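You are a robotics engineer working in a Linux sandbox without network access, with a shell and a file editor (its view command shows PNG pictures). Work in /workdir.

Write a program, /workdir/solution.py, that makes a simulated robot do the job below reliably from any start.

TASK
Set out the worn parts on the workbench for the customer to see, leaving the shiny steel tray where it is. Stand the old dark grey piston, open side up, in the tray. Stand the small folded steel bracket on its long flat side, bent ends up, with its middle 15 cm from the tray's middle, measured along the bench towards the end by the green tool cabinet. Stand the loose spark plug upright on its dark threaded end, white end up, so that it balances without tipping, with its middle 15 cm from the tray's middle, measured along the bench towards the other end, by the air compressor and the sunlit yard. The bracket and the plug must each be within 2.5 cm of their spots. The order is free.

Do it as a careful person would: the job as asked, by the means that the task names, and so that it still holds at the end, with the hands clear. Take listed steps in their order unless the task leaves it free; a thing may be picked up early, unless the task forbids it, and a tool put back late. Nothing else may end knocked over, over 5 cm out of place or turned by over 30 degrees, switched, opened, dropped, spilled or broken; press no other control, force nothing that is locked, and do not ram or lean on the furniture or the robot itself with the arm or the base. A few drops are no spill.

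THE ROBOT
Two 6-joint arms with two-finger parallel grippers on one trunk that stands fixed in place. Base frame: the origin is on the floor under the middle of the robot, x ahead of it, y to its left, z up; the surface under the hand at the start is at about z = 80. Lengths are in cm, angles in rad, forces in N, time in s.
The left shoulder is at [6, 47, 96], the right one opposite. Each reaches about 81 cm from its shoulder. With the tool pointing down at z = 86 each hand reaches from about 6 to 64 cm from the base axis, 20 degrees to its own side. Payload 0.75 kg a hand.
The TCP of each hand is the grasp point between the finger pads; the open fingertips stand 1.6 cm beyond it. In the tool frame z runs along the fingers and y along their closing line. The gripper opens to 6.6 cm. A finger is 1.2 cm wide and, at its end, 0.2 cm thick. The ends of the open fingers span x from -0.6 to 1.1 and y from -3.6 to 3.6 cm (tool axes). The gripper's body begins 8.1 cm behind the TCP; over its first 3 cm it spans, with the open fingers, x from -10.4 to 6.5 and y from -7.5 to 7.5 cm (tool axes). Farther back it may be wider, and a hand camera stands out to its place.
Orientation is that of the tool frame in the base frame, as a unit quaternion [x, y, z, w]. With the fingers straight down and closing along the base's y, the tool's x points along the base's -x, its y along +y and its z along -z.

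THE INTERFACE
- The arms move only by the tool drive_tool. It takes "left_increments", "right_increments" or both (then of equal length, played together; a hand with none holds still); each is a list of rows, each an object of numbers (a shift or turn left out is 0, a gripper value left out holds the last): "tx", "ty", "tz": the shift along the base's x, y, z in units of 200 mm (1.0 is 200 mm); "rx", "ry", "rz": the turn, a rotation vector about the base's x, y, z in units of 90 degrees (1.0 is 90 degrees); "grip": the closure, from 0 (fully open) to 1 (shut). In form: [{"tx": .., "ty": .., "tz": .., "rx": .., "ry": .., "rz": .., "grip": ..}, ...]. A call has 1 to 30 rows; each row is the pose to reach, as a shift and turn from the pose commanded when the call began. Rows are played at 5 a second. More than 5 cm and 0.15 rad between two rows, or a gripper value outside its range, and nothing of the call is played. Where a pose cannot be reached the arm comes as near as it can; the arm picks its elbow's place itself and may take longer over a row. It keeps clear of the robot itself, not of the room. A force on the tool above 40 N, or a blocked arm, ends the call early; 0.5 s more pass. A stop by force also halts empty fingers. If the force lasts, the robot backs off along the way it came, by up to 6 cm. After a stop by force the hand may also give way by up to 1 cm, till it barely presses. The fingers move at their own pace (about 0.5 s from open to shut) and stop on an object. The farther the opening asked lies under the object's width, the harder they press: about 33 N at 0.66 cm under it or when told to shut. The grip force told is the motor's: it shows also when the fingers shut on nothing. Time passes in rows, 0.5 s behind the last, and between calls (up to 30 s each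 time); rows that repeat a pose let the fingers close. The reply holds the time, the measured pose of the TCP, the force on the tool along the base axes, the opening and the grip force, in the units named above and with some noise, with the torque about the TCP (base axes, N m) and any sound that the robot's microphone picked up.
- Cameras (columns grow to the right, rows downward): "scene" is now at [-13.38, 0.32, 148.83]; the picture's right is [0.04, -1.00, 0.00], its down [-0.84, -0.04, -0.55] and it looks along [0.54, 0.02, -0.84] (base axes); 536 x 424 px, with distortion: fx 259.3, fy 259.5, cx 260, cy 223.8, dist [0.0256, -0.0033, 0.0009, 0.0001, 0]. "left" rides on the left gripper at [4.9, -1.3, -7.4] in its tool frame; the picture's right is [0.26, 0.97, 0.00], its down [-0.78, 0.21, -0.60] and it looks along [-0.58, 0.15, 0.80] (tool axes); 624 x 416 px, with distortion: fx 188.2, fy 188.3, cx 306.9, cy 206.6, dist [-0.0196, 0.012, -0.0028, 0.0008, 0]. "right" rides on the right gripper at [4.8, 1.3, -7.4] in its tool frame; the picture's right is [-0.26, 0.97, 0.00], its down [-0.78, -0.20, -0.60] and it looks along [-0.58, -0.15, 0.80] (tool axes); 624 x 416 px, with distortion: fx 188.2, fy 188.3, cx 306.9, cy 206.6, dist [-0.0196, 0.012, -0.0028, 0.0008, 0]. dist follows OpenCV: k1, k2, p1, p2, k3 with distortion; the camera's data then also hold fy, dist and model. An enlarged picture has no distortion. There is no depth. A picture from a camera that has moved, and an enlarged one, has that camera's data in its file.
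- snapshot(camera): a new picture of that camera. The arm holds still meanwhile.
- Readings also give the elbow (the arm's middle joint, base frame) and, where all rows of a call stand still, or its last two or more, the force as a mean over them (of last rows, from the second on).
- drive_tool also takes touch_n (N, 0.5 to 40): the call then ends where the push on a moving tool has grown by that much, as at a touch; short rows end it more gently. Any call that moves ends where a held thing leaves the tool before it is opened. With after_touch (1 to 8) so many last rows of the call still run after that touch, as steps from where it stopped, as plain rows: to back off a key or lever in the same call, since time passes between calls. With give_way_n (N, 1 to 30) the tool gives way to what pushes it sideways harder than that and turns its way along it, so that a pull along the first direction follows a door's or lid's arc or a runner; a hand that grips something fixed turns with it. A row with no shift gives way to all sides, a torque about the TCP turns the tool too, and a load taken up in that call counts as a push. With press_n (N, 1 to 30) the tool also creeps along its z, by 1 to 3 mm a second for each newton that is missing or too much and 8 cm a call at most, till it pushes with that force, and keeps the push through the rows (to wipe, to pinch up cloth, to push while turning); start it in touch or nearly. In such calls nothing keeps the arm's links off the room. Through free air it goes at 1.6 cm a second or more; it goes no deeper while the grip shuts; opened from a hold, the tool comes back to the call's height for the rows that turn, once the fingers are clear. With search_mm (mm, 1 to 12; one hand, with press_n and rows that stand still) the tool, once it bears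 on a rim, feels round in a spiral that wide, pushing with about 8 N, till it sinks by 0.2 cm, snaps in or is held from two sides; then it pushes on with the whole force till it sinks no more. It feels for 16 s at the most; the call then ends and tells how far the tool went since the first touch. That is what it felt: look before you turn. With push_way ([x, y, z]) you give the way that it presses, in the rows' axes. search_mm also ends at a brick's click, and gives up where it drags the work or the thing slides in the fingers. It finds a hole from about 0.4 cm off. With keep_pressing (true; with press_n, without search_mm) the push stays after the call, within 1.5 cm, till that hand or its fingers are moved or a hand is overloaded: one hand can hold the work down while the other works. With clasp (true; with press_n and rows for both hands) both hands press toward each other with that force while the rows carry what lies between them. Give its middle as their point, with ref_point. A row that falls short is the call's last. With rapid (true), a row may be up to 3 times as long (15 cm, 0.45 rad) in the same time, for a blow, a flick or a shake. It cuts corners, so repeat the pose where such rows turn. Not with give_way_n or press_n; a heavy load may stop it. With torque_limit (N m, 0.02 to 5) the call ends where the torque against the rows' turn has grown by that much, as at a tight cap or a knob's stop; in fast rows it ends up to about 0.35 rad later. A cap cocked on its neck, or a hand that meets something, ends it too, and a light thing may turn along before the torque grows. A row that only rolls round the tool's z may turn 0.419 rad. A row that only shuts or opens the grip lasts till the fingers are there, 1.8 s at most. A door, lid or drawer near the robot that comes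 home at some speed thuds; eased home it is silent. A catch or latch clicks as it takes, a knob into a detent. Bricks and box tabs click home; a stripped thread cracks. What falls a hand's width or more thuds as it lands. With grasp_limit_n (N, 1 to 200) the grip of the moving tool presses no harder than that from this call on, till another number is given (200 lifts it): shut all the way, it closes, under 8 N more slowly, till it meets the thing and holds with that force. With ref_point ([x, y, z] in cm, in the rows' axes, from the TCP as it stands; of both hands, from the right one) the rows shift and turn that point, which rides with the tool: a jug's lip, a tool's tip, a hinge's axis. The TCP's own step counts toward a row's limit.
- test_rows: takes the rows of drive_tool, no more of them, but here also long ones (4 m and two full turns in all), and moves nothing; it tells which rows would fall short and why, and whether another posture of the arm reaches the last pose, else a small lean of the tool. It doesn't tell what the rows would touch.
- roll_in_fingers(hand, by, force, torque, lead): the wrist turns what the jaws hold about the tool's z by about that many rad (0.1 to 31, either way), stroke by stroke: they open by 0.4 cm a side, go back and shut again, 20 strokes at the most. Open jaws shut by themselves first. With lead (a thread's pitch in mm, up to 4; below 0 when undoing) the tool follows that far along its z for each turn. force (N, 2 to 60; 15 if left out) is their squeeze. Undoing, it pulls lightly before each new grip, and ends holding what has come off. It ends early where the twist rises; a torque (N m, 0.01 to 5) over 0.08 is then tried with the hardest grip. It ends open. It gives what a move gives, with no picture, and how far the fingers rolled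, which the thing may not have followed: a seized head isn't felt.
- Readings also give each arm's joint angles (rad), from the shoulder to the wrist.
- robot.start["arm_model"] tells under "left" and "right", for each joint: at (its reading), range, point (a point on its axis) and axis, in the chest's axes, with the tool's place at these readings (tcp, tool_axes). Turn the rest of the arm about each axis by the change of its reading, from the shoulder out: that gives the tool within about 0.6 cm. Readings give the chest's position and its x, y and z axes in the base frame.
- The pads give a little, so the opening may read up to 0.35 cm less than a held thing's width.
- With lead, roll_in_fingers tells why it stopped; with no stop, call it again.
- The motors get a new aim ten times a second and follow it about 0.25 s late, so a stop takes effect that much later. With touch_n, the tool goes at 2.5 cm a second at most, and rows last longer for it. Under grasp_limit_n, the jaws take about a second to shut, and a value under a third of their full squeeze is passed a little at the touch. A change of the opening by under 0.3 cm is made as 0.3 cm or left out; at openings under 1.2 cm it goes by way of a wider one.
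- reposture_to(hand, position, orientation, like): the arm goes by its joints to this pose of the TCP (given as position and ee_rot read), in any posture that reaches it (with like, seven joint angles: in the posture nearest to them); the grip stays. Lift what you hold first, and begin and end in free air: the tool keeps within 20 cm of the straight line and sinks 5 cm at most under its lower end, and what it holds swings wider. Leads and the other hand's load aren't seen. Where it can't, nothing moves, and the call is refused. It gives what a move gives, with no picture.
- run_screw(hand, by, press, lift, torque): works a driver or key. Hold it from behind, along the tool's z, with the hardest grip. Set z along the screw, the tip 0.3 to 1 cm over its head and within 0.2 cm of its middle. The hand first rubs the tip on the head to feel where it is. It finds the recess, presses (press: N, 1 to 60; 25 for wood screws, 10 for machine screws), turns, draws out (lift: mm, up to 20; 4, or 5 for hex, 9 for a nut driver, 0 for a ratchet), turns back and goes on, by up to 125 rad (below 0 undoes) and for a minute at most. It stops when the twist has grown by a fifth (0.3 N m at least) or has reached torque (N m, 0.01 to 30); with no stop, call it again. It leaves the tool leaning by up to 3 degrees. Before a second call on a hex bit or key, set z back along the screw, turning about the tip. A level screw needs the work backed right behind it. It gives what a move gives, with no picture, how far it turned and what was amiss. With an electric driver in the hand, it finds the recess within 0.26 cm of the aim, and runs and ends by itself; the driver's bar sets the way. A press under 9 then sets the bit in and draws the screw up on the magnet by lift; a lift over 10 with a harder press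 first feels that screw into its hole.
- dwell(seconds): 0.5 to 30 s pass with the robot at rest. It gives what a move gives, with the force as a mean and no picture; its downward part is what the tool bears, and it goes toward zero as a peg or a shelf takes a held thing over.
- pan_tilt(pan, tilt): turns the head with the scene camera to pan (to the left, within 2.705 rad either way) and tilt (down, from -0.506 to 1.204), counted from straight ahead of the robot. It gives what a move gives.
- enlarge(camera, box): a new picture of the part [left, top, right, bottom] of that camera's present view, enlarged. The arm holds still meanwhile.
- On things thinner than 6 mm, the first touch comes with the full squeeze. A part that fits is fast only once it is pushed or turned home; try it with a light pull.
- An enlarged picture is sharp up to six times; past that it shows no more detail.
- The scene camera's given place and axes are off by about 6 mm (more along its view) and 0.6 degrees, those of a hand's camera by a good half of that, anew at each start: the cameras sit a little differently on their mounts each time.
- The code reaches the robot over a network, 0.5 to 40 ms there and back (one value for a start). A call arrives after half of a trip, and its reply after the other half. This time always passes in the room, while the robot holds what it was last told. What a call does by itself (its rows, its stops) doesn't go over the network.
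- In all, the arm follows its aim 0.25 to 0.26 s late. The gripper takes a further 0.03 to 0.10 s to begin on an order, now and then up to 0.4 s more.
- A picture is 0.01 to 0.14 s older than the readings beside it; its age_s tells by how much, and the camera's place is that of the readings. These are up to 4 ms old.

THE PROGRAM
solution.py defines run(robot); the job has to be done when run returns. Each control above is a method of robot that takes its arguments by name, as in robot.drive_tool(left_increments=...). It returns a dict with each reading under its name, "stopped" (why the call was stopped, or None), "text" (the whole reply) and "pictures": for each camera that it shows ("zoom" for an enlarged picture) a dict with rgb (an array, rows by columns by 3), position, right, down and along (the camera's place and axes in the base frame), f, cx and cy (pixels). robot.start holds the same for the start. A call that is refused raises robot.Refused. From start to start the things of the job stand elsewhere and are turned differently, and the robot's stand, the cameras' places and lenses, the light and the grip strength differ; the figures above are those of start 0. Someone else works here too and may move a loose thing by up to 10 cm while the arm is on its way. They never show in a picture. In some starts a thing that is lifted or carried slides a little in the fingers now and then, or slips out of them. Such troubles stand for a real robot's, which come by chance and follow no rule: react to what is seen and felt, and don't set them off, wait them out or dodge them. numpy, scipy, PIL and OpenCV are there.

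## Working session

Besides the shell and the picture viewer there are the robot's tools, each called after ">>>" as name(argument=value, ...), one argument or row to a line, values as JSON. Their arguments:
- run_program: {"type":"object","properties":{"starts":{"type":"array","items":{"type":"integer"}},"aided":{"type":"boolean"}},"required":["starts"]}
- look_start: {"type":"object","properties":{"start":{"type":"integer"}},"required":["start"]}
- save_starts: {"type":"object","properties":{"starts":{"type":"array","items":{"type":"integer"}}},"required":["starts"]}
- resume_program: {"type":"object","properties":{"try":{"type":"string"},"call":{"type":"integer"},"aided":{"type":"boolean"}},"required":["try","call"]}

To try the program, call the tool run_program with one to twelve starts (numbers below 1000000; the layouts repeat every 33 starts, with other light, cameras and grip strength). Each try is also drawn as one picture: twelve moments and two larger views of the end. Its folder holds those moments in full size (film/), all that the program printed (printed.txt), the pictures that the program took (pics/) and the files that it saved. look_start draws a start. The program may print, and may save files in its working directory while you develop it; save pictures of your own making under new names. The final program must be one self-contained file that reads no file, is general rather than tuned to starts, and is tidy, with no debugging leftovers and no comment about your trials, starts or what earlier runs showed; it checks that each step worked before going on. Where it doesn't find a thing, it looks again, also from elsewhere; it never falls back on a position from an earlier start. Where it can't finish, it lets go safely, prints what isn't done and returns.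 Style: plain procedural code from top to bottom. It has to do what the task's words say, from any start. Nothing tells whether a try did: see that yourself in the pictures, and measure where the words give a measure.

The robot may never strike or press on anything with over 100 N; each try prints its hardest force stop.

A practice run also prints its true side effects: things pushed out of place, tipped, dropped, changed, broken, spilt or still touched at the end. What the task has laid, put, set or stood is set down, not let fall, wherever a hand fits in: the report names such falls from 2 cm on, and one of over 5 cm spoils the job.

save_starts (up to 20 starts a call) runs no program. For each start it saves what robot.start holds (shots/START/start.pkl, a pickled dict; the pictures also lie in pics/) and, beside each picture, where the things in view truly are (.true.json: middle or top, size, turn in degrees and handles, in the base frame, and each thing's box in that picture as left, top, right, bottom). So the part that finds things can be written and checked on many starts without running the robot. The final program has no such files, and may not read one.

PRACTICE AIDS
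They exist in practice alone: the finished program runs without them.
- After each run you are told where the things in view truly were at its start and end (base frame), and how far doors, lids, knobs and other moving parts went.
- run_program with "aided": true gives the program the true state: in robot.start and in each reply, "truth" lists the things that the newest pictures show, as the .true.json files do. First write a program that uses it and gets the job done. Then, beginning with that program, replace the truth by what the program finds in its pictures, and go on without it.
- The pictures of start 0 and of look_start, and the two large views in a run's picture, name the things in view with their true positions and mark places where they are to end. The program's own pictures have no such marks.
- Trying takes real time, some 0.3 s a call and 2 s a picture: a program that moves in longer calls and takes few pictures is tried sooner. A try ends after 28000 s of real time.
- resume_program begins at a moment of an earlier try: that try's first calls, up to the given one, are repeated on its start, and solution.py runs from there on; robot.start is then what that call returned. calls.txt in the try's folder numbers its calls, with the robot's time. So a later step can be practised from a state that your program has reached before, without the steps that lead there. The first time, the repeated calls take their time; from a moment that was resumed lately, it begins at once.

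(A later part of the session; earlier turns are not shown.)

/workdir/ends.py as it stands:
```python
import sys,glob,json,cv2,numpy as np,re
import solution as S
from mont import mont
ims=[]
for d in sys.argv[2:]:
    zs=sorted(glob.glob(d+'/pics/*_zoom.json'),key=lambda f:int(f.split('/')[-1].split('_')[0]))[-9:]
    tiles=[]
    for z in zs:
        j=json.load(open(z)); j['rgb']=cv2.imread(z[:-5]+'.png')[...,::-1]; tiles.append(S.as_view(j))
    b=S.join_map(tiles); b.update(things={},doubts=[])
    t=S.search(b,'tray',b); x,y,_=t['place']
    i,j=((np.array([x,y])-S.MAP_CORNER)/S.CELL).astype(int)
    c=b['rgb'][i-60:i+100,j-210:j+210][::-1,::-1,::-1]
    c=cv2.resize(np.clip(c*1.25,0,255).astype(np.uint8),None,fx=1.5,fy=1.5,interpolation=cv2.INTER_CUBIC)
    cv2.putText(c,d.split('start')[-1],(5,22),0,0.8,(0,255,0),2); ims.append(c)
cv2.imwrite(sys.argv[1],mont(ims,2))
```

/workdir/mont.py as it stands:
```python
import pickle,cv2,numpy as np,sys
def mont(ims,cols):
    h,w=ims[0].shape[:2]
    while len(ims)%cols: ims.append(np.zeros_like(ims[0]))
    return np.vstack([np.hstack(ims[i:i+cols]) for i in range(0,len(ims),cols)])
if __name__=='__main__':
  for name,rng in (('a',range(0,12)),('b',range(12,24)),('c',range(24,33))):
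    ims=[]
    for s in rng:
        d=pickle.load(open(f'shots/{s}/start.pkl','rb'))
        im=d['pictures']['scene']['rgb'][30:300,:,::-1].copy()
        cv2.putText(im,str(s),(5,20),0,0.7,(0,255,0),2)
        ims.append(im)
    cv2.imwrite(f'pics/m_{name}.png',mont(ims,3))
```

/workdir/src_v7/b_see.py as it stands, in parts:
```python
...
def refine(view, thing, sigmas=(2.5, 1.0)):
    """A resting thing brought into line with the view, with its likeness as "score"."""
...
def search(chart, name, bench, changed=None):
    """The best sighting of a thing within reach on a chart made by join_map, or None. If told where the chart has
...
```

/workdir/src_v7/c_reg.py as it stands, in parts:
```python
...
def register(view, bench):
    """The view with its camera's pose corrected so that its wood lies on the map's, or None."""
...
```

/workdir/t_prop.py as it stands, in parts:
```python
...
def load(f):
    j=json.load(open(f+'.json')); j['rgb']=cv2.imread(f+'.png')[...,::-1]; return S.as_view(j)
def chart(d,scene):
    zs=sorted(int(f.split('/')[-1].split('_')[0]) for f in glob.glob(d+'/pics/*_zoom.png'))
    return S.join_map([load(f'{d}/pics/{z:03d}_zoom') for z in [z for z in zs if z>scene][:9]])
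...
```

```bash
cd /workdir; python ends.py ends041.png runs/041_start*; python - <<'E'
from t_prop import *
for s in (136,137):
    d=f'runs/041_start{s}'; sc=sorted(int(f.split('/')[-1].split('_')[0]) for f in glob.glob(d+'/pics/*_scene.png'))[1:3]
    prev=None
    for k in sc:
        b=chart(d,k); b.update(things={},doubts=[]); t=S.search(b,'piston',b); print(s,'survey',k,t['rest'],t['place'].round(1),round(t['score'],2))
        if prev is None:
            for f in sorted(glob.glob(d+'/pics/*_right.png')+glob.glob(d+'/pics/*_left.png')):
                n=int(f.split('/')[-1][:3])
                if sc[0]<n<sc[1]:
                    v=S.register(load(f[:-4]),b); r=v and S.refine(v,t,(4,2,1)); print('   look',n,r and ((r['place']-t['place']).round(2),round(r['score'],2)))
        prev=t
E
```

```text
136 survey 10 upright [45.7  5.2  0. ] 0.72
   look 31 (array([0.04, 0.03, 0.  ]), np.float64(0.77))
   look 38 (array([0.06, 0.02, 0.  ]), np.float64(0.78))
136 survey 63 upright [43.7 -0.4  0. ] 0.74
137 survey 10 upright [ 25.7 -14.6   0. ] 0.79
   look 31 (array([ 0.14, -0.01,  0.  ]), np.float64(0.8))
   look 38 (array([ 0.14, -0.  ,  0.  ]), np.float64(0.79))
137 survey 56 upright [ 29.2 -15.8   0. ] 0.77
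```

View /workdir/ends041.png

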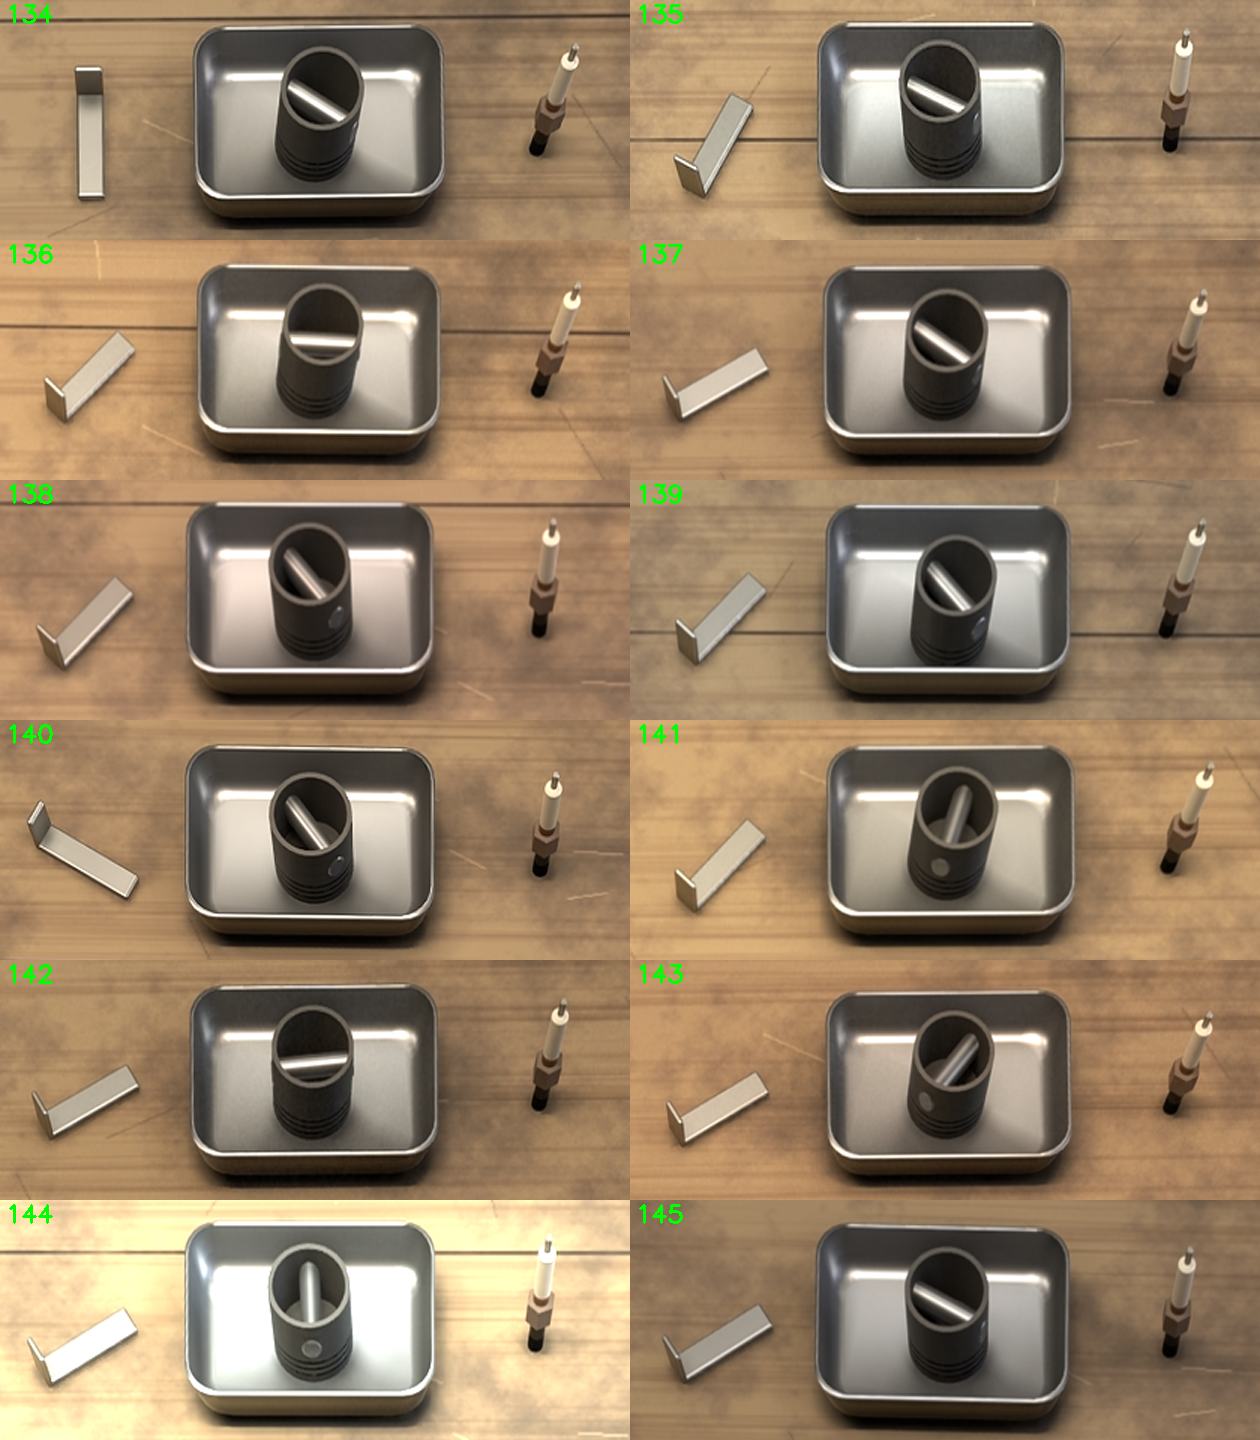

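>>> run_program(
  starts=[146,147,148,149,150,151,152,153,154,155,156,157],
)

```text
start 146: the program ran to its end; ended at 269 s after 259 calls; force stops 0; side effects: none; picture: runs/042_start146/film.png
truly, at the start (base frame, cm): old piston middle [28.0, 13.1, 81.8], turned 76.0 degrees; bolt dish top [55.9, -6.1, 80.4], turned -90.0 degrees; steel bracket middle [39.2, 0.1, 81.0], turned -90.0 degrees; workbench top [73.0, 17.5, 80.0], turned -90.0 degrees; old spark plug middle [36.4, -13.0, 80.8], turned -90.0 degrees; parts tray middle [55.9, -6.1, 81.2], turned -90.0 degrees; right bench drawer middle [38.9, -7.5, 67.0], slid to 0.0 (shut 0.0, open 34.0)
truly, at the end (base frame, cm): old piston middle [55.9, -6.3, 82.2], turned 45.0 degrees; bolt dish top [55.9, -6.1, 80.4], turned -90.0 degrees; steel bracket middle [56.0, 9.0, 81.0], turned -60.0 degrees; workbench top [73.0, 17.5, 80.0], turned -90.0 degrees; old spark plug middle [55.6, -21.1, 83.3], turned 64.0 degrees; left bench drawer middle [38.9, 45.5, 67.0], slid to 0.0 (shut 0.0, open 34.0)
truly, parts that move: right bench drawer slides from 0 (shut) to 340 (open) mm: 0 at the start, 0 to 0 on the way, 0 at the end; left bench drawer slides from 0 (shut) to 340 (open) mm: 0 at the start, 0 to 0 on the way, 0 at the end
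All three parts stand on their spots.

start 147: the program ran to its end; ended at 236 s after 223 calls; force stops 0; side effects: none; picture: runs/042_start147/film.png
truly, at the start (base frame, cm): old piston middle [40.9, -6.4, 81.8], turned 144.0 degrees; bolt dish top [59.3, -5.4, 80.4], turned -90.0 degrees; steel bracket middle [28.2, 0.8, 81.0], turned -90.0 degrees; workbench top [73.0, 17.5, 80.0], turned -90.0 degrees; old spark plug middle [36.4, -13.0, 80.8], turned -90.0 degrees; parts tray middle [59.3, -5.4, 81.2], turned -90.0 degrees; right bench drawer middle [38.9, -7.5, 67.0], slid to 0.0 (shut 0.0, open 34.0)
truly, at the end (base frame, cm): old piston middle [59.3, -5.5, 82.2], turned 84.0 degrees; bolt dish top [59.3, -5.4, 80.4], turned -90.0 degrees; steel bracket middle [59.4, 9.5, 81.0], turned -44.0 degrees; workbench top [73.0, 17.5, 80.0], turned -90.0 degrees; old spark plug middle [59.1, -20.5, 83.3], turned 44.0 degrees; left bench drawer middle [38.9, 45.5, 67.0], slid to 0.0 (shut 0.0, open 34.0)
truly, parts that move: right bench drawer slides from 0 (shut) to 340 (open) mm: 0 at the start, 0 to 0 on the way, 0 at the end; left bench drawer slides from 0 (shut) to 340 (open) mm: 0 at the start, 0 to 0 on the way, 0 at the end
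All three parts stand on their spots.

start 148: the program ran to its end; ended at 336 s after 314 calls; force stops 0; side effects: none; picture: runs/042_start148/film.png
truly, at the start (base frame, cm): old piston middle [37.4, -10.6, 81.8], turned -146.0 degrees; bolt dish top [59.0, -1.9, 80.4], turned -90.0 degrees; steel bracket middle [45.2, 3.8, 81.0], turned -90.0 degrees; workbench top [78.0, 12.5, 80.0], turned -90.0 degrees; old spark plug middle [41.4, -18.0, 80.8], turned -90.0 degrees; parts tray middle [59.0, -1.9, 81.2], turned -90.0 degrees; right bench drawer middle [43.9, -12.5, 67.0], slid to 0.0 (shut 0.0, open 34.0)
truly, at the end (base frame, cm): old piston middle [58.9, -1.7, 82.2], turned -102.0 degrees; bolt dish top [59.0, -1.9, 80.4], turned -90.0 degrees; steel bracket middle [59.0, 12.9, 81.0], turned -72.0 degrees; workbench top [78.0, 12.5, 80.0], turned -90.0 degrees; old spark plug middle [58.8, -16.8, 83.3], turned 48.0 degrees
truly, parts that move: right bench drawer slides from 0 (shut) to 340 (open) mm: 0 at the start, 0 to 0 on the way, 0 at the end; left bench drawer slides from 0 (shut) to 340 (open) mm: 0 at the start, 0 to 0 on the way, 0 at the end
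the bracket is not as expected
All three parts stand on their spots.

start 149: the program ran to its end; ended at 235 s after 217 calls; force stops 0; side effects: none; picture: runs/042_start149/film.png
truly, at the start (base frame, cm): old piston middle [35.6, 3.1, 81.8], turned -137.0 degrees; bolt dish top [56.8, 2.5, 80.4], turned -90.0 degrees; steel bracket middle [28.7, 21.3, 81.0], turned -90.0 degrees; workbench top [73.0, 17.5, 80.0], turned -90.0 degrees; old spark plug middle [36.4, -13.0, 80.8], turned -90.0 degrees; right bench drawer middle [38.9, -7.5, 67.0], slid to 0.0 (shut 0.0, open 34.0); parts tray middle [56.8, 2.5, 81.2], turned -90.0 degrees
truly, at the end (base frame, cm): old piston middle [56.6, 2.4, 82.2], turned -75.0 degrees; bolt dish top [56.7, 2.5, 80.4], turned -90.0 degrees; steel bracket middle [56.5, 17.7, 81.0], turned -43.0 degrees; workbench top [73.0, 17.5, 80.0], turned -90.0 degrees; old spark plug middle [56.2, -12.6, 83.3], turned 45.0 degrees
truly, parts that move: right bench drawer slides from 0 (shut) to 340 (open) mm: 0 at the start, 0 to 0 on the way, 0 at the end; left bench drawer slides from 0 (shut) to 340 (open) mm: 0 at the start, 0 to 0 on the way, 0 at the end
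All three parts stand on their spots.

start 150: the program ran to its end; ended at 332 s after 301 calls; force stops 0; side effects: none; picture: runs/042_start150/film.png
truly, at the start (base frame, cm): old piston middle [39.9, -6.7, 81.8], turned -153.0 degrees; bolt dish top [63.2, -5.5, 80.4], turned -90.0 degrees; steel bracket middle [40.2, 9.4, 81.0], turned -90.0 degrees; workbench top [73.0, 12.5, 80.0], turned -90.0 degrees; old spark plug middle [36.4, -18.0, 80.8], turned -90.0 degrees; right bench drawer middle [38.9, -12.5, 67.0], slid to 0.0 (shut 0.0, open 34.0); parts tray middle [63.2, -5.5, 81.2], turned -90.0 degrees; spark plug middle [65.0, 42.0, 91.2], turned -90.0 degrees
truly, at the end (base frame, cm): old piston middle [63.3, -5.4, 82.2], turned -131.0 degrees; bolt dish top [63.2, -5.5, 80.4], turned -90.0 degrees; steel bracket middle [63.4, 9.5, 81.0], turned -45.0 degrees; workbench top [73.0, 12.5, 80.0], turned -90.0 degrees; old spark plug middle [63.0, -20.4, 83.3], turned 47.0 degrees; left bench drawer middle [38.9, 40.5, 67.0], slid to 0.0 (shut 0.0, open 34.0)
truly, parts that move: right bench drawer slides from 0 (shut) to 340 (open) mm: 0 at the start, 0 to 0 on the way, 0 at the end; left bench drawer slides from 0 (shut) to 340 (open) mm: 0 at the start, 0 to 0 on the way, 0 at the end
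the fingers did not close on the piston
the plug slipped out of the fingers
All three parts stand on their spots.

start 151: the program ran to its end; ended at 273 s after 250 calls; force stops 0; side effects: none; picture: runs/042_start151/film.png
truly, at the start (base frame, cm): old piston middle [30.0, 4.2, 81.8], turned -135.0 degrees; bolt dish top [61.6, -4.3, 80.4], turned -90.0 degrees; steel bracket middle [39.5, 22.2, 81.0], turned -90.0 degrees; workbench top [73.0, 17.5, 80.0], turned -90.0 degrees; old spark plug middle [36.4, -13.0, 80.8], turned -90.0 degrees; right bench drawer middle [38.9, -7.5, 67.0], slid to 0.0 (shut 0.0, open 34.0); parts tray middle [61.6, -4.3, 81.2], turned -90.0 degrees
truly, at the end (base frame, cm): old piston middle [61.4, -4.4, 82.2], turned -148.0 degrees; bolt dish top [61.6, -4.3, 80.4], turned -90.0 degrees; steel bracket middle [61.8, 10.5, 81.0], turned -43.0 degrees; workbench top [73.0, 17.5, 80.0], turned -90.0 degrees; old spark plug middle [62.2, -18.9, 83.3], turned 46.0 degrees; left bench drawer middle [38.9, 45.5, 67.0], slid to 0.0 (shut 0.0, open 34.0)
truly, parts that move: right bench drawer slides from 0 (shut) to 340 (open) mm: 0 at the start, 0 to 0 on the way, 0 at the end; left bench drawer slides from 0 (shut) to 340 (open) mm: 0 at the start, 0 to 0 on the way, 0 at the end
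the piston is not as expected
All three parts stand on their spots.

start 152: the program ran to its end; ended at 223 s after 210 calls; force stops 0; side effects: none; picture: runs/042_start152/film.png
truly, at the start (base frame, cm): old piston middle [26.6, -11.9, 81.8], turned -55.0 degrees; bolt dish top [51.5, -9.3, 80.4], turned -90.0 degrees; steel bracket middle [30.7, 17.6, 81.0], turned -90.0 degrees; workbench top [73.0, 12.5, 80.0], turned -90.0 degrees; old spark plug middle [36.4, -18.0, 80.8], turned -90.0 degrees; parts tray middle [51.5, -9.3, 81.2], turned -90.0 degrees; right bench drawer middle [38.9, -12.5, 67.0], slid to 0.0 (shut 0.0, open 34.0)
truly, at the end (base frame, cm): old piston middle [51.8, -9.0, 82.2], turned -24.0 degrees; bolt dish top [51.5, -9.3, 80.4], turned -90.0 degrees; steel bracket middle [51.5, 6.1, 81.0], turned -59.0 degrees; workbench top [73.0, 12.5, 80.0], turned -90.0 degrees; old spark plug middle [51.3, -24.6, 83.3], turned 46.0 degrees; left bench drawer middle [38.9, 40.5, 67.0], slid to 0.0 (shut 0.0, open 34.0)
truly, parts that move: right bench drawer slides from 0 (shut) to 340 (open) mm: 0 at the start, 0 to 0 on the way, 0 at the end; left bench drawer slides from 0 (shut) to 340 (open) mm: 0 at the start, 0 to 0 on the way, 0 at the end
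All three parts stand on their spots.

start 153: the program ran to its end; ended at 232 s after 213 calls; force stops 0; side effects: none; picture: runs/042_start153/film.png
truly, at the start (base frame, cm): old piston middle [26.0, -4.7, 81.8], turned -50.0 degrees; bolt dish top [54.6, -9.8, 80.4], turned -90.0 degrees; steel bracket middle [33.7, 18.4, 81.0], turned -90.0 degrees; workbench top [73.0, 12.5, 80.0], turned -90.0 degrees; old spark plug middle [36.4, -18.0, 80.8], turned -90.0 degrees; parts tray middle [54.6, -9.8, 81.2], turned -90.0 degrees; right bench drawer middle [38.9, -12.5, 67.0], slid to 0.0 (shut 0.0, open 34.0)
truly, at the end (base frame, cm): old piston middle [54.6, -9.8, 82.2], turned -49.0 degrees; bolt dish top [54.6, -9.8, 80.4], turned -90.0 degrees; steel bracket middle [54.6, 5.2, 81.0], turned -46.0 degrees; workbench top [73.0, 12.5, 80.0], turned -90.0 degrees; old spark plug middle [54.4, -24.8, 83.3], turned 59.0 degrees; left bench drawer middle [38.9, 40.5, 67.0], slid to 0.0 (shut 0.0, open 34.0)
truly, parts that move: right bench drawer slides from 0 (shut) to 340 (open) mm: 0 at the start, 0 to 0 on the way, 0 at the end; left bench drawer slides from 0 (shut) to 340 (open) mm: 0 at the start, 0 to 0 on the way, 0 at the end
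All three parts stand on their spots.

start 154: the program ran to its end; ended at 234 s after 221 calls; force stops 0; side effects: none; picture: runs/042_start154/film.png
truly, at the start (base frame, cm): old piston middle [42.6, 1.0, 81.8], turned 123.0 degrees; bolt dish top [54.5, -7.4, 80.4], turned -90.0 degrees; steel bracket middle [35.1, 15.2, 81.0], turned -90.0 degrees; workbench top [73.0, 17.5, 80.0], turned -90.0 degrees; old spark plug middle [36.4, -13.0, 80.8], turned -90.0 degrees; parts tray middle [54.5, -7.4, 81.2], turned -90.0 degrees; right bench drawer middle [38.9, -7.5, 67.0], slid to 0.0 (shut 0.0, open 34.0)
truly, at the end (base frame, cm): old piston middle [54.4, -7.3, 82.2], turned 107.0 degrees; bolt dish top [54.5, -7.4, 80.4], turned -90.0 degrees; steel bracket middle [54.7, 7.5, 81.0], turned -44.0 degrees; workbench top [73.0, 17.5, 80.0], turned -90.0 degrees; old spark plug middle [54.4, -22.4, 83.3], turned 59.0 degrees; left bench drawer middle [38.9, 45.5, 67.0], slid to 0.0 (shut 0.0, open 34.0)
truly, parts that move: right bench drawer slides from 0 (shut) to 340 (open) mm: 0 at the start, 0 to 0 on the way, 0 at the end; left bench drawer slides from 0 (shut) to 340 (open) mm: 0 at the start, 0 to 0 on the way, 0 at the end
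All three parts stand on their spots.

start 155: the program ran to its end; ended at 267 s after 252 calls; force stops 0; side effects: none; picture: runs/042_start155/film.png
truly, at the start (base frame, cm): old piston middle [30.6, 8.7, 81.8], turned 116.0 degrees; bolt dish top [56.5, -7.0, 80.4], turned -90.0 degrees; steel bracket middle [43.3, 6.5, 81.0], turned -90.0 degrees; workbench top [73.0, 12.5, 80.0], turned -90.0 degrees; old spark plug middle [36.4, -18.0, 80.8], turned -90.0 degrees; parts tray middle [56.5, -7.0, 81.2], turned -90.0 degrees; right bench drawer middle [38.9, -12.5, 67.0], slid to 0.0 (shut 0.0, open 34.0); left bench drawer middle [38.9, 40.5, 67.0], slid to 0.0 (shut 0.0, open 34.0)
truly, at the end (base frame, cm): old piston middle [56.7, -6.9, 82.2], turned 101.0 degrees; bolt dish top [56.5, -7.0, 80.4], turned -90.0 degrees; steel bracket middle [56.5, 7.5, 81.0], turned -59.0 degrees; workbench top [73.0, 12.5, 80.0], turned -90.0 degrees; old spark plug middle [56.2, -21.8, 83.3], turned 46.0 degrees
truly, parts that move: right bench drawer slides from 0 (shut) to 340 (open) mm: 0 at the start, 0 to 0 on the way, 0 at the end; left bench drawer slides from 0 (shut) to 340 (open) mm: 0 at the start, 0 to 0 on the way, 0 at the end
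the bracket is not as expected
All three parts stand on their spots.

start 156: the program ran to its end; ended at 627 s after 560 calls; force stops 1, the hardest at 40 N; side effects: none; picture: runs/042_start156/film.png
truly, at the start (base frame, cm): old piston middle [32.9, 12.5, 81.8], turned 107.0 degrees; bolt dish top [63.1, 5.8, 80.4], turned -90.0 degrees; steel bracket middle [34.1, 21.7, 81.0], turned -90.0 degrees; workbench top [73.0, 22.5, 80.0], turned -90.0 degrees; old spark plug middle [36.4, -8.0, 80.8], turned -90.0 degrees; right bench drawer middle [38.9, -2.5, 67.0], slid to 0.0 (shut 0.0, open 34.0); parts tray middle [63.1, 5.8, 81.2], turned -90.0 degrees; left bench drawer middle [38.9, 50.5, 67.0], slid to 0.0 (shut 0.0, open 34.0)
truly, at the end (base frame, cm): old piston middle [63.0, 5.5, 82.2], turned 50.0 degrees; bolt dish top [63.1, 5.8, 80.4], turned -90.0 degrees; steel bracket middle [62.9, 20.1, 81.0], turned -45.0 degrees; workbench top [73.0, 22.5, 80.0], turned -90.0 degrees; old spark plug middle [63.2, -8.7, 83.3], turned 34.0 degrees
truly, parts that move: right bench drawer slides from 0 (shut) to 340 (open) mm: 0 at the start, 0 to 0 on the way, 0 at the end; left bench drawer slides from 0 (shut) to 340 (open) mm: 0 at the start, 0 to 0 on the way, 0 at the end
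the piston slipped out of the fingers
the plug slipped out of the fingers
the right arm was stopped: stopped in row 1 (right hand): the force on the tool passed 
the plug does not stand plumb
the plug does not stand plumb
the plug does not stand plumb
All three parts stand on their spots.

start 157: the program ran to its end; ended at 259 s after 243 calls; force stops 0; side effects: none; picture: runs/042_start157/film.png
truly, at the start (base frame, cm): old piston middle [32.9, 7.8, 81.8], turned -167.0 degrees; bolt dish top [57.9, -8.9, 80.4], turned -90.0 degrees; steel bracket middle [39.3, -1.2, 81.0], turned -90.0 degrees; workbench top [73.0, 12.5, 80.0], turned -90.0 degrees; old spark plug middle [36.4, -18.0, 80.8], turned -90.0 degrees; parts tray middle [57.9, -8.9, 81.2], turned -90.0 degrees; right bench drawer middle [38.9, -12.5, 67.0], slid to 0.0 (shut 0.0, open 34.0)
truly, at the end (base frame, cm): old piston middle [58.0, -9.7, 82.2], turned 172.0 degrees; bolt dish top [57.9, -8.9, 80.4], turned -90.0 degrees; steel bracket middle [58.1, 6.3, 81.0], turned -58.0 degrees; workbench top [73.0, 12.5, 80.0], turned -90.0 degrees; old spark plug middle [57.7, -24.2, 83.3], turned 61.0 degrees; left bench drawer middle [38.9, 40.5, 67.0], slid to 0.0 (shut 0.0, open 34.0)
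truly, parts that move: right bench drawer slides from 0 (shut) to 340 (open) mm: 0 at the start, 0 to 0 on the way, 0 at the end; left bench drawer slides from 0 (shut) to 340 (open) mm: 0 at the start, 0 to 0 on the way, 0 at the end
the bracket is not as expected
All three parts stand on their spots.
```

```bash
cd /workdir; python ends.py ends042.png runs/042_start*; awk '{k=$4; if(k!=p){if(p)printf "%s-%s:%s ", a,b,substr(p,1,3); a=$1; p=k} b=$1} END{print a"-"b":"p}' runs/042_start156/calls.txt; ls runs/042_start156/pics | grep -v zoom | grep png | tr '\n' ' '; grep -v "drive_tool$\|snapshot$\|enlarge$\|pan_tilt$" runs/042_start156/calls.txt
```

```text
1-6:dri 7-7:pan 8-8:sna 9-17:enl 18-20:dri 21-21:enl 22-25:dri 26-26:sna 27-28:dri 29-29:sna 30-49:dri 50-50:pan 51-51:sna 52-60:enl 61-66:dri 67-67:sna 68-73:dri 74-74:sna 75-87:dri 88-88:sna 89-90:dri 91-91:sna 92-92:dri 93-93:sna 94-96:dri 97-97:sna 98-112:dri 113-113:pan 114-114:sna 115-123:enl 124-127:dri 128-128:sna 129-130:dri 131-131:sna 132-149:dri 150-150:sna 151-152:dri 153-153:sna 154-154:dri 155-155:sna 156-165:dri 166-166:sna 167-183:dri 184-184:pan 185-185:sna 186-194:enl 195-198:dri 199-199:enl 200-202:dri 203-203:sna 204-209:dri 210-210:sna 211-236:dri 237-237:pan 238-238:sna 239-247:enl 248-252:dri 253-253:sna 254-256:dri 257-257:sna 258-268:dri 269-269:sna 270-271:dri 272-273:sna 274-275:dri 276-276:sna 277-292:dri 293-293:pan 294-294:sna 295-303:enl 304-308:dri 309-309:sna 310-312:dri 313-313:sna 314-332:dri 333-333:sna 334-335:dri 336-336:sna 337-338:dri 339-339:sna 340-341:dri 342-342:sna 343-344:dri 345-345:sna 346-346:dri 347-347:sna 348-348:enl 349-353:dri 354-354:sna 355-355:enl 356-359:dri 360-360:sna 361-361:enl 362-368:dri 369-369:sna 370-370:enl 371-375:dri 376-376:sna 377-377:enl 378-379:dri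 380-380:sna 381-381:enl 382-383:dri 384-384:sna 385-385:enl 386-391:dri 392-392:sna 393-393:enl 394-404:dri 405-405:sna 406-406:enl 407-409:dri 410-410:sna 411-411:enl 412-413:dri 414-414:sna 415-415:enl 416-417:dri 418-418:sna 419-419:enl 420-425:dri 426-426:sna 427-427:enl 428-428:dri 429-429:sna 430-430:enl 431-432:dri 433-433:sna 434-434:enl 435-449:dri 450-450:sna 451-451:enl 452-462:dri 463-463:sna 464-464:enl 465-468:dri 469-469:sna 470-470:enl 471-471:dri 472-472:sna 473-473:enl 474-483:dri 484-484:sna 485-485:enl 486-492:dri 493-493:sna 494-494:enl 495-496:dri 497-497:sna 498-498:enl 499-500:dri 501-501:sna 502-502:enl 503-508:dri 509-509:sna 510-510:enl 511-518:dri 519-519:sna 520-520:enl 521-527:dri 528-528:sna 529-529:enl 530-532:dri 533-533:sna 534-534:enl 535-538:dri 539-539:sna 540-540:enl 541-541:dri 542-542:sna 543-549:dri 550-550:pan 551-551:sna 552-560:enlarge
000_left.png 000_right.png 000_scene.png 009_scene.png 029_left.png 033_left.png 059_scene.png 077_left.png 085_left.png 101_left.png 104_left.png 106_left.png 111_left.png 130_scene.png 145_left.png 148_left.png 169_left.png 172_left.png 174_left.png 186_left.png 207_scene.png 226_right.png 233_right.png 263_scene.png 279_right.png 283_right.png 296_right.png 299_right.png 300_right.png 303_right.png 322_scene.png 337_right.png 342_right.png 363_right.png 366_right.png 369_right.png 372_right.png 375_right.png 377_right.png 385_right.png 391_right.png 401_right.png 408_right.png 412_right.png 416_right.png 425_right.png 438_right.png 443_right.png 448_right.png 452_right.png 460_right.png 463_right.png 468_right.png 485_right.png 499_right.png 505_right.png 508_right.png 520_right.png 530_right.png 534_right.png 538_right.png 546_right.png 557_right.png 566_right.png 571_right.png 577_right.png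 580_right.png 590_scene.png 
```

View /workdir/ends042.png

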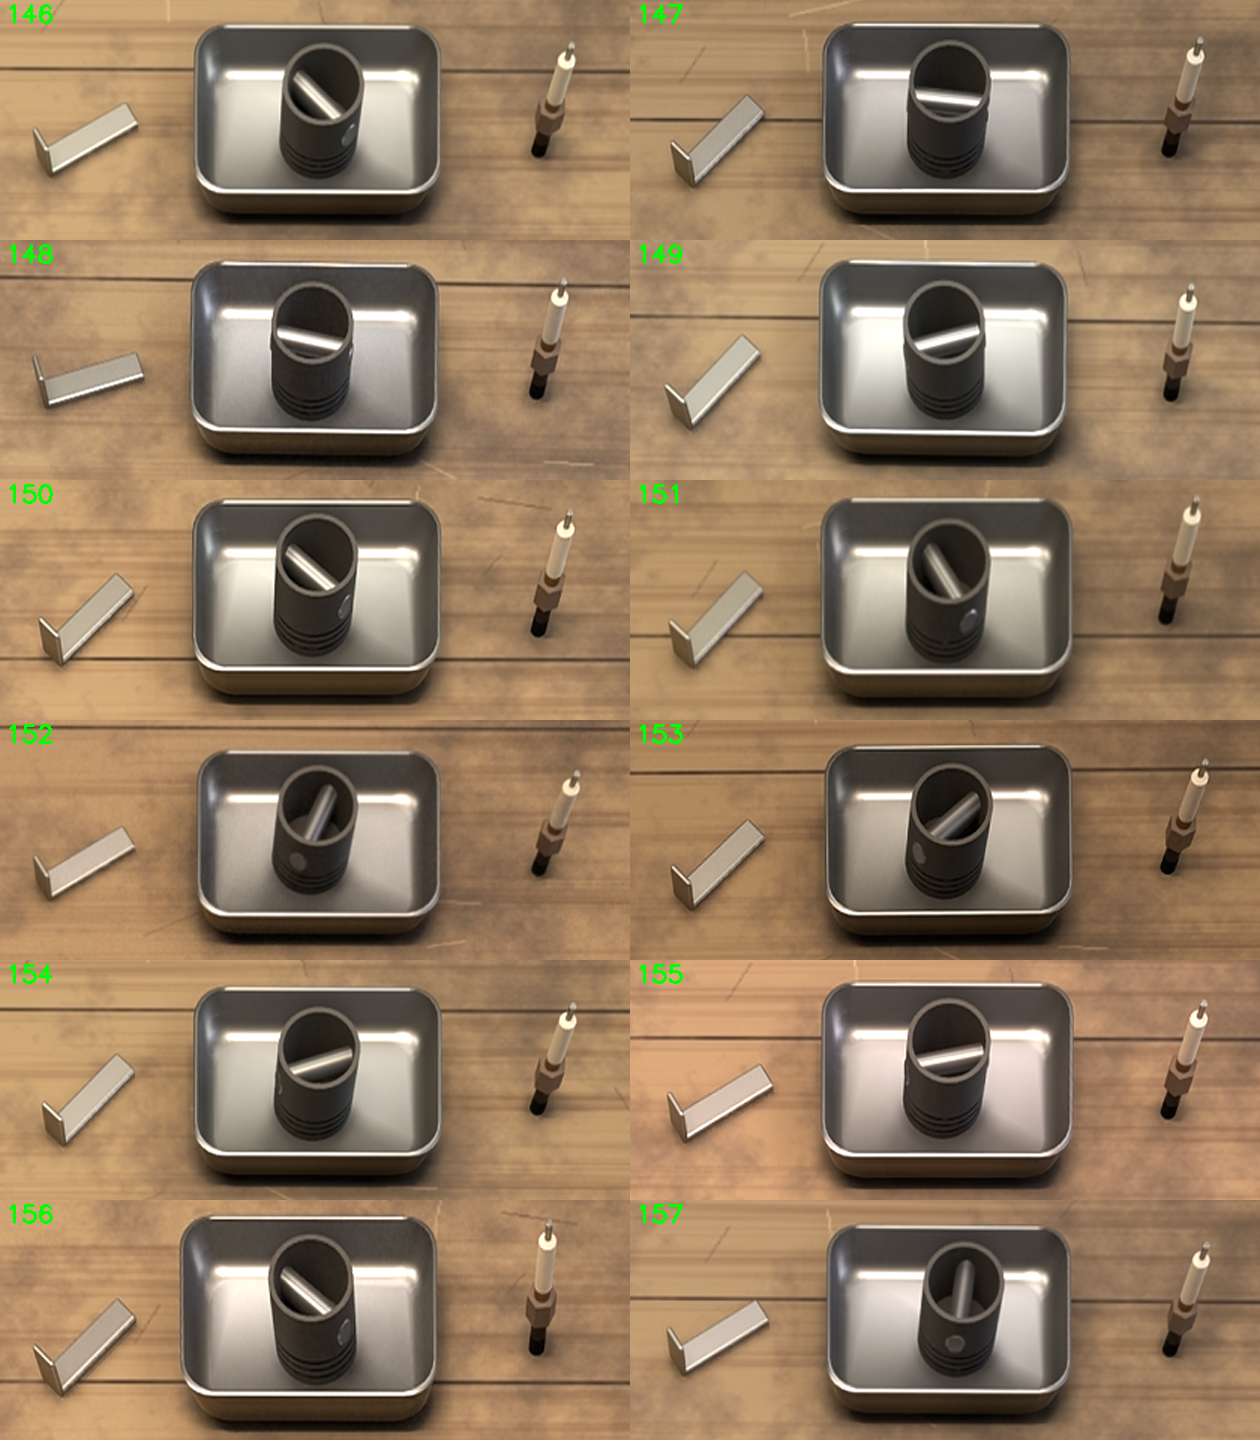

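View /workdir/runs/042_start156/film.png

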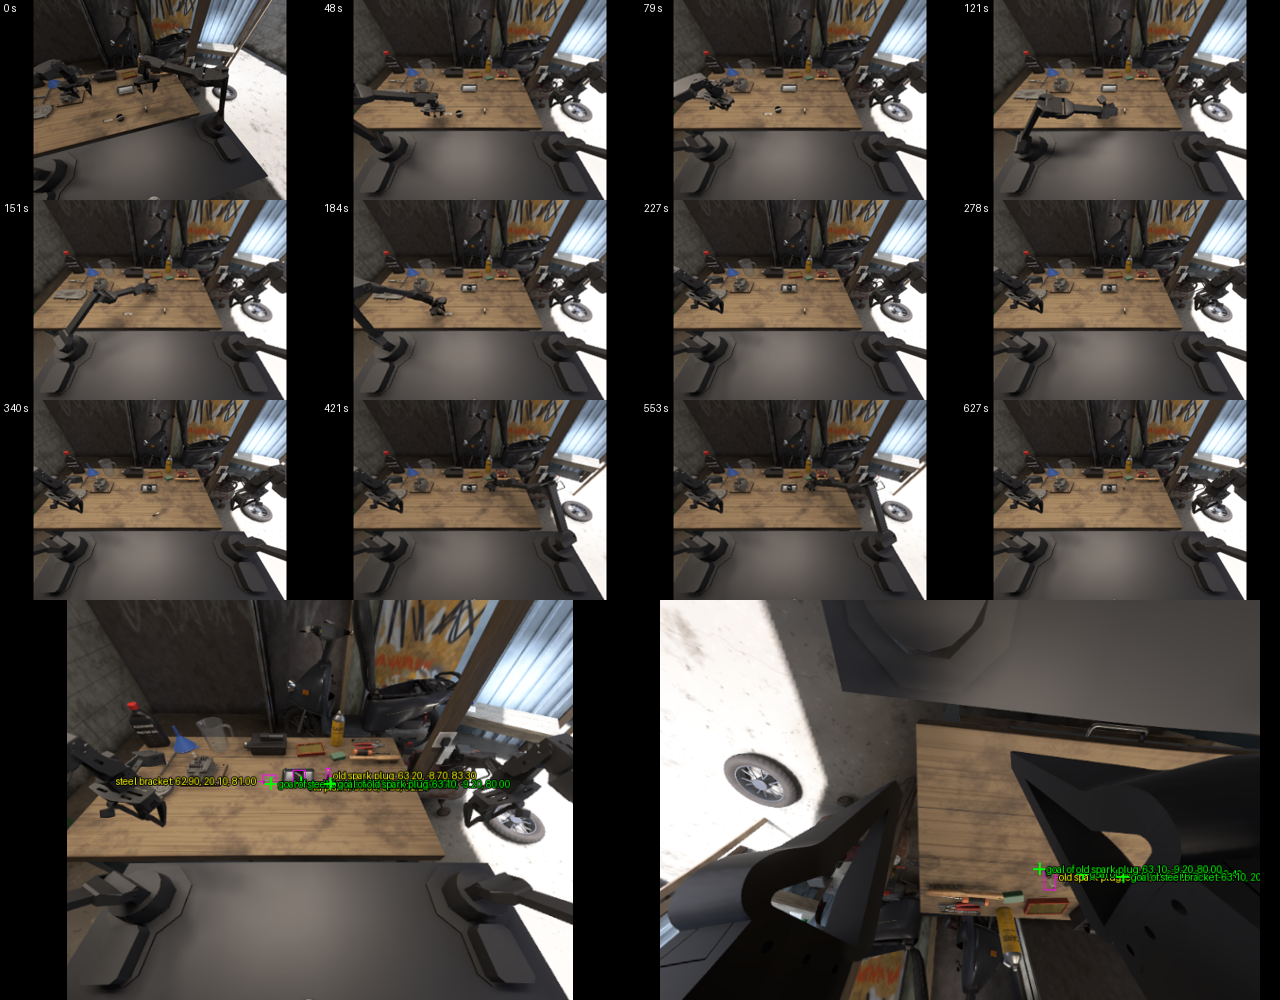

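```bash
cd /workdir; awk '{d=$2-p;p=$2; if($1>=333&&$1<=400) printf "%d%s:%.1f ",$1,substr($4,1,1),d} END{print ""}' runs/042_start156/calls.txt; python - <<'E'
from t_prop import *
d='runs/042_start156'
zs=[z for z in sorted(int(f.split('/')[-1].split('_')[0]) for f in glob.glob(d+'/pics/*_zoom.png')) if 375<z<580]
eye=None
ims=[]
for z in zs:
    v=load(f'{d}/pics/{z-1:03d}_right'); print(z,v['pose'][:3,3].round(2),v['pose'][:3,2].round(3),end=' | ')
    im=cv2.imread(f'{d}/pics/{z:03d}_zoom.png'); h,w=im.shape[:2]; im=cv2.resize(im[h//8:-h//8,w//4:-w//4],(220,260),interpolation=cv2.INTER_AREA); cv2.putText(im,str(z),(5,20),0,0.7,(0,255,0),2); ims.append(im)
cv2.imwrite('m.png',mont(ims,7))
E
```

```text
333s:0.0 334d:2.2 335d:1.1 336s:0.0 337d:2.2 338d:1.1 339s:0.0 340d:2.0 341d:1.1 342s:0.0 343d:2.4 344d:1.1 345s:0.0 346d:1.7 347s:0.0 348e:0.9 349d:5.6 350d:0.7 351d:0.7 352d:0.7 353d:0.8 354s:0.0 355e:1.1 356d:6.3 357d:0.7 358d:0.7 359d:0.7 360s:0.0 361e:0.8 362d:3.6 363d:0.8 364d:0.7 365d:0.7 366d:0.7 367d:0.7 368d:0.7 369s:0.0 370e:0.7 371d:3.8 372d:1.0 373d:0.7 374d:0.7 375d:0.7 376s:0.0 377e:0.7 378d:3.7 379d:0.7 380s:0.0 381e:0.7 382d:3.7 383d:0.7 384s:0.0 385e:0.9 386d:3.9 387d:0.7 388d:0.8 389d:0.7 390d:0.7 391d:0.7 392s:0.0 393e:0.7 394d:4.6 395d:0.8 396d:0.7 397d:0.7 398d:0.7 399d:0.9 400d:0.9 
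378 [ 57.36 -16.38  87.09] [0.61  0.787 0.096] | 386 [ 57.16 -16.81  85.46] [0.601 0.783 0.16 ] | 392 [ 57.13 -16.56  85.4 ] [0.6   0.793 0.107] | 402 [ 57.06 -16.83  84.71] [0.597 0.789 0.143] | 409 [ 57.27 -16.76  85.34] [0.598 0.795 0.107] | 413 [ 57.05 -16.77  84.56] [0.595 0.788 0.157] | 417 [ 57.31 -16.58  85.24] [0.6   0.794 0.099] | 426 [ 57.06 -16.95  84.71] [0.596 0.788 0.153] | 439 [ 57.42 -16.63  87.53] [0.591 0.795 0.136] | 444 [ 57.22 -16.7   85.92] [0.6   0.794 0.097] | 449 [ 57.09 -16.93  84.82] [0.592 0.788 0.169] | 453 [ 57.25 -16.62  85.15] [0.599 0.795 0.094] | 461 [ 57.13 -16.9   84.6 ] [0.595 0.789 0.153] | 464 [ 57.16 -16.74  85.23] [0.596 0.797 0.101] | 469 [ 57.07 -16.87  84.65] [0.595 0.788 0.159] | 486 [ 57.32 -16.63  85.04] [0.593 0.796 0.122] | 500 [ 57.53 -16.48  87.55] [0.59  0.799 0.115] | 506 [ 57.09 -16.73  85.84] [0.596 0.794 0.118] | 509 [ 57.45 -16.68  85.21] [0.595 0.796 0.114] | 521 [ 57.13 -16.82  84.78] [0.59  0.793 0.149] | 531 [ 57.16 -16.77  85.19] [0.595 0.798 0.097] | 535 [ 57.11 -16.81  84.49] [0.592 0.789 0.164] | 539 [ 57.26 -16.54  85.46] [0.598 0.796 0.095] | 547 [ 57.12 -16.9   84.61] [0.594 0.79  0.153] | 558 [ 57.38 -16.69  86.7 ] [0.585 0.796 0.158] | 567 [ 57.29 -16.73  85.86] [0.588 0.802 0.108] | 572 [ 57.28 -16.61  85.3 ] [0.586 0.802 0.115] | 578 [ 57.27 -16.56  84.58] [0.588 0.8   0.121] | 
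```

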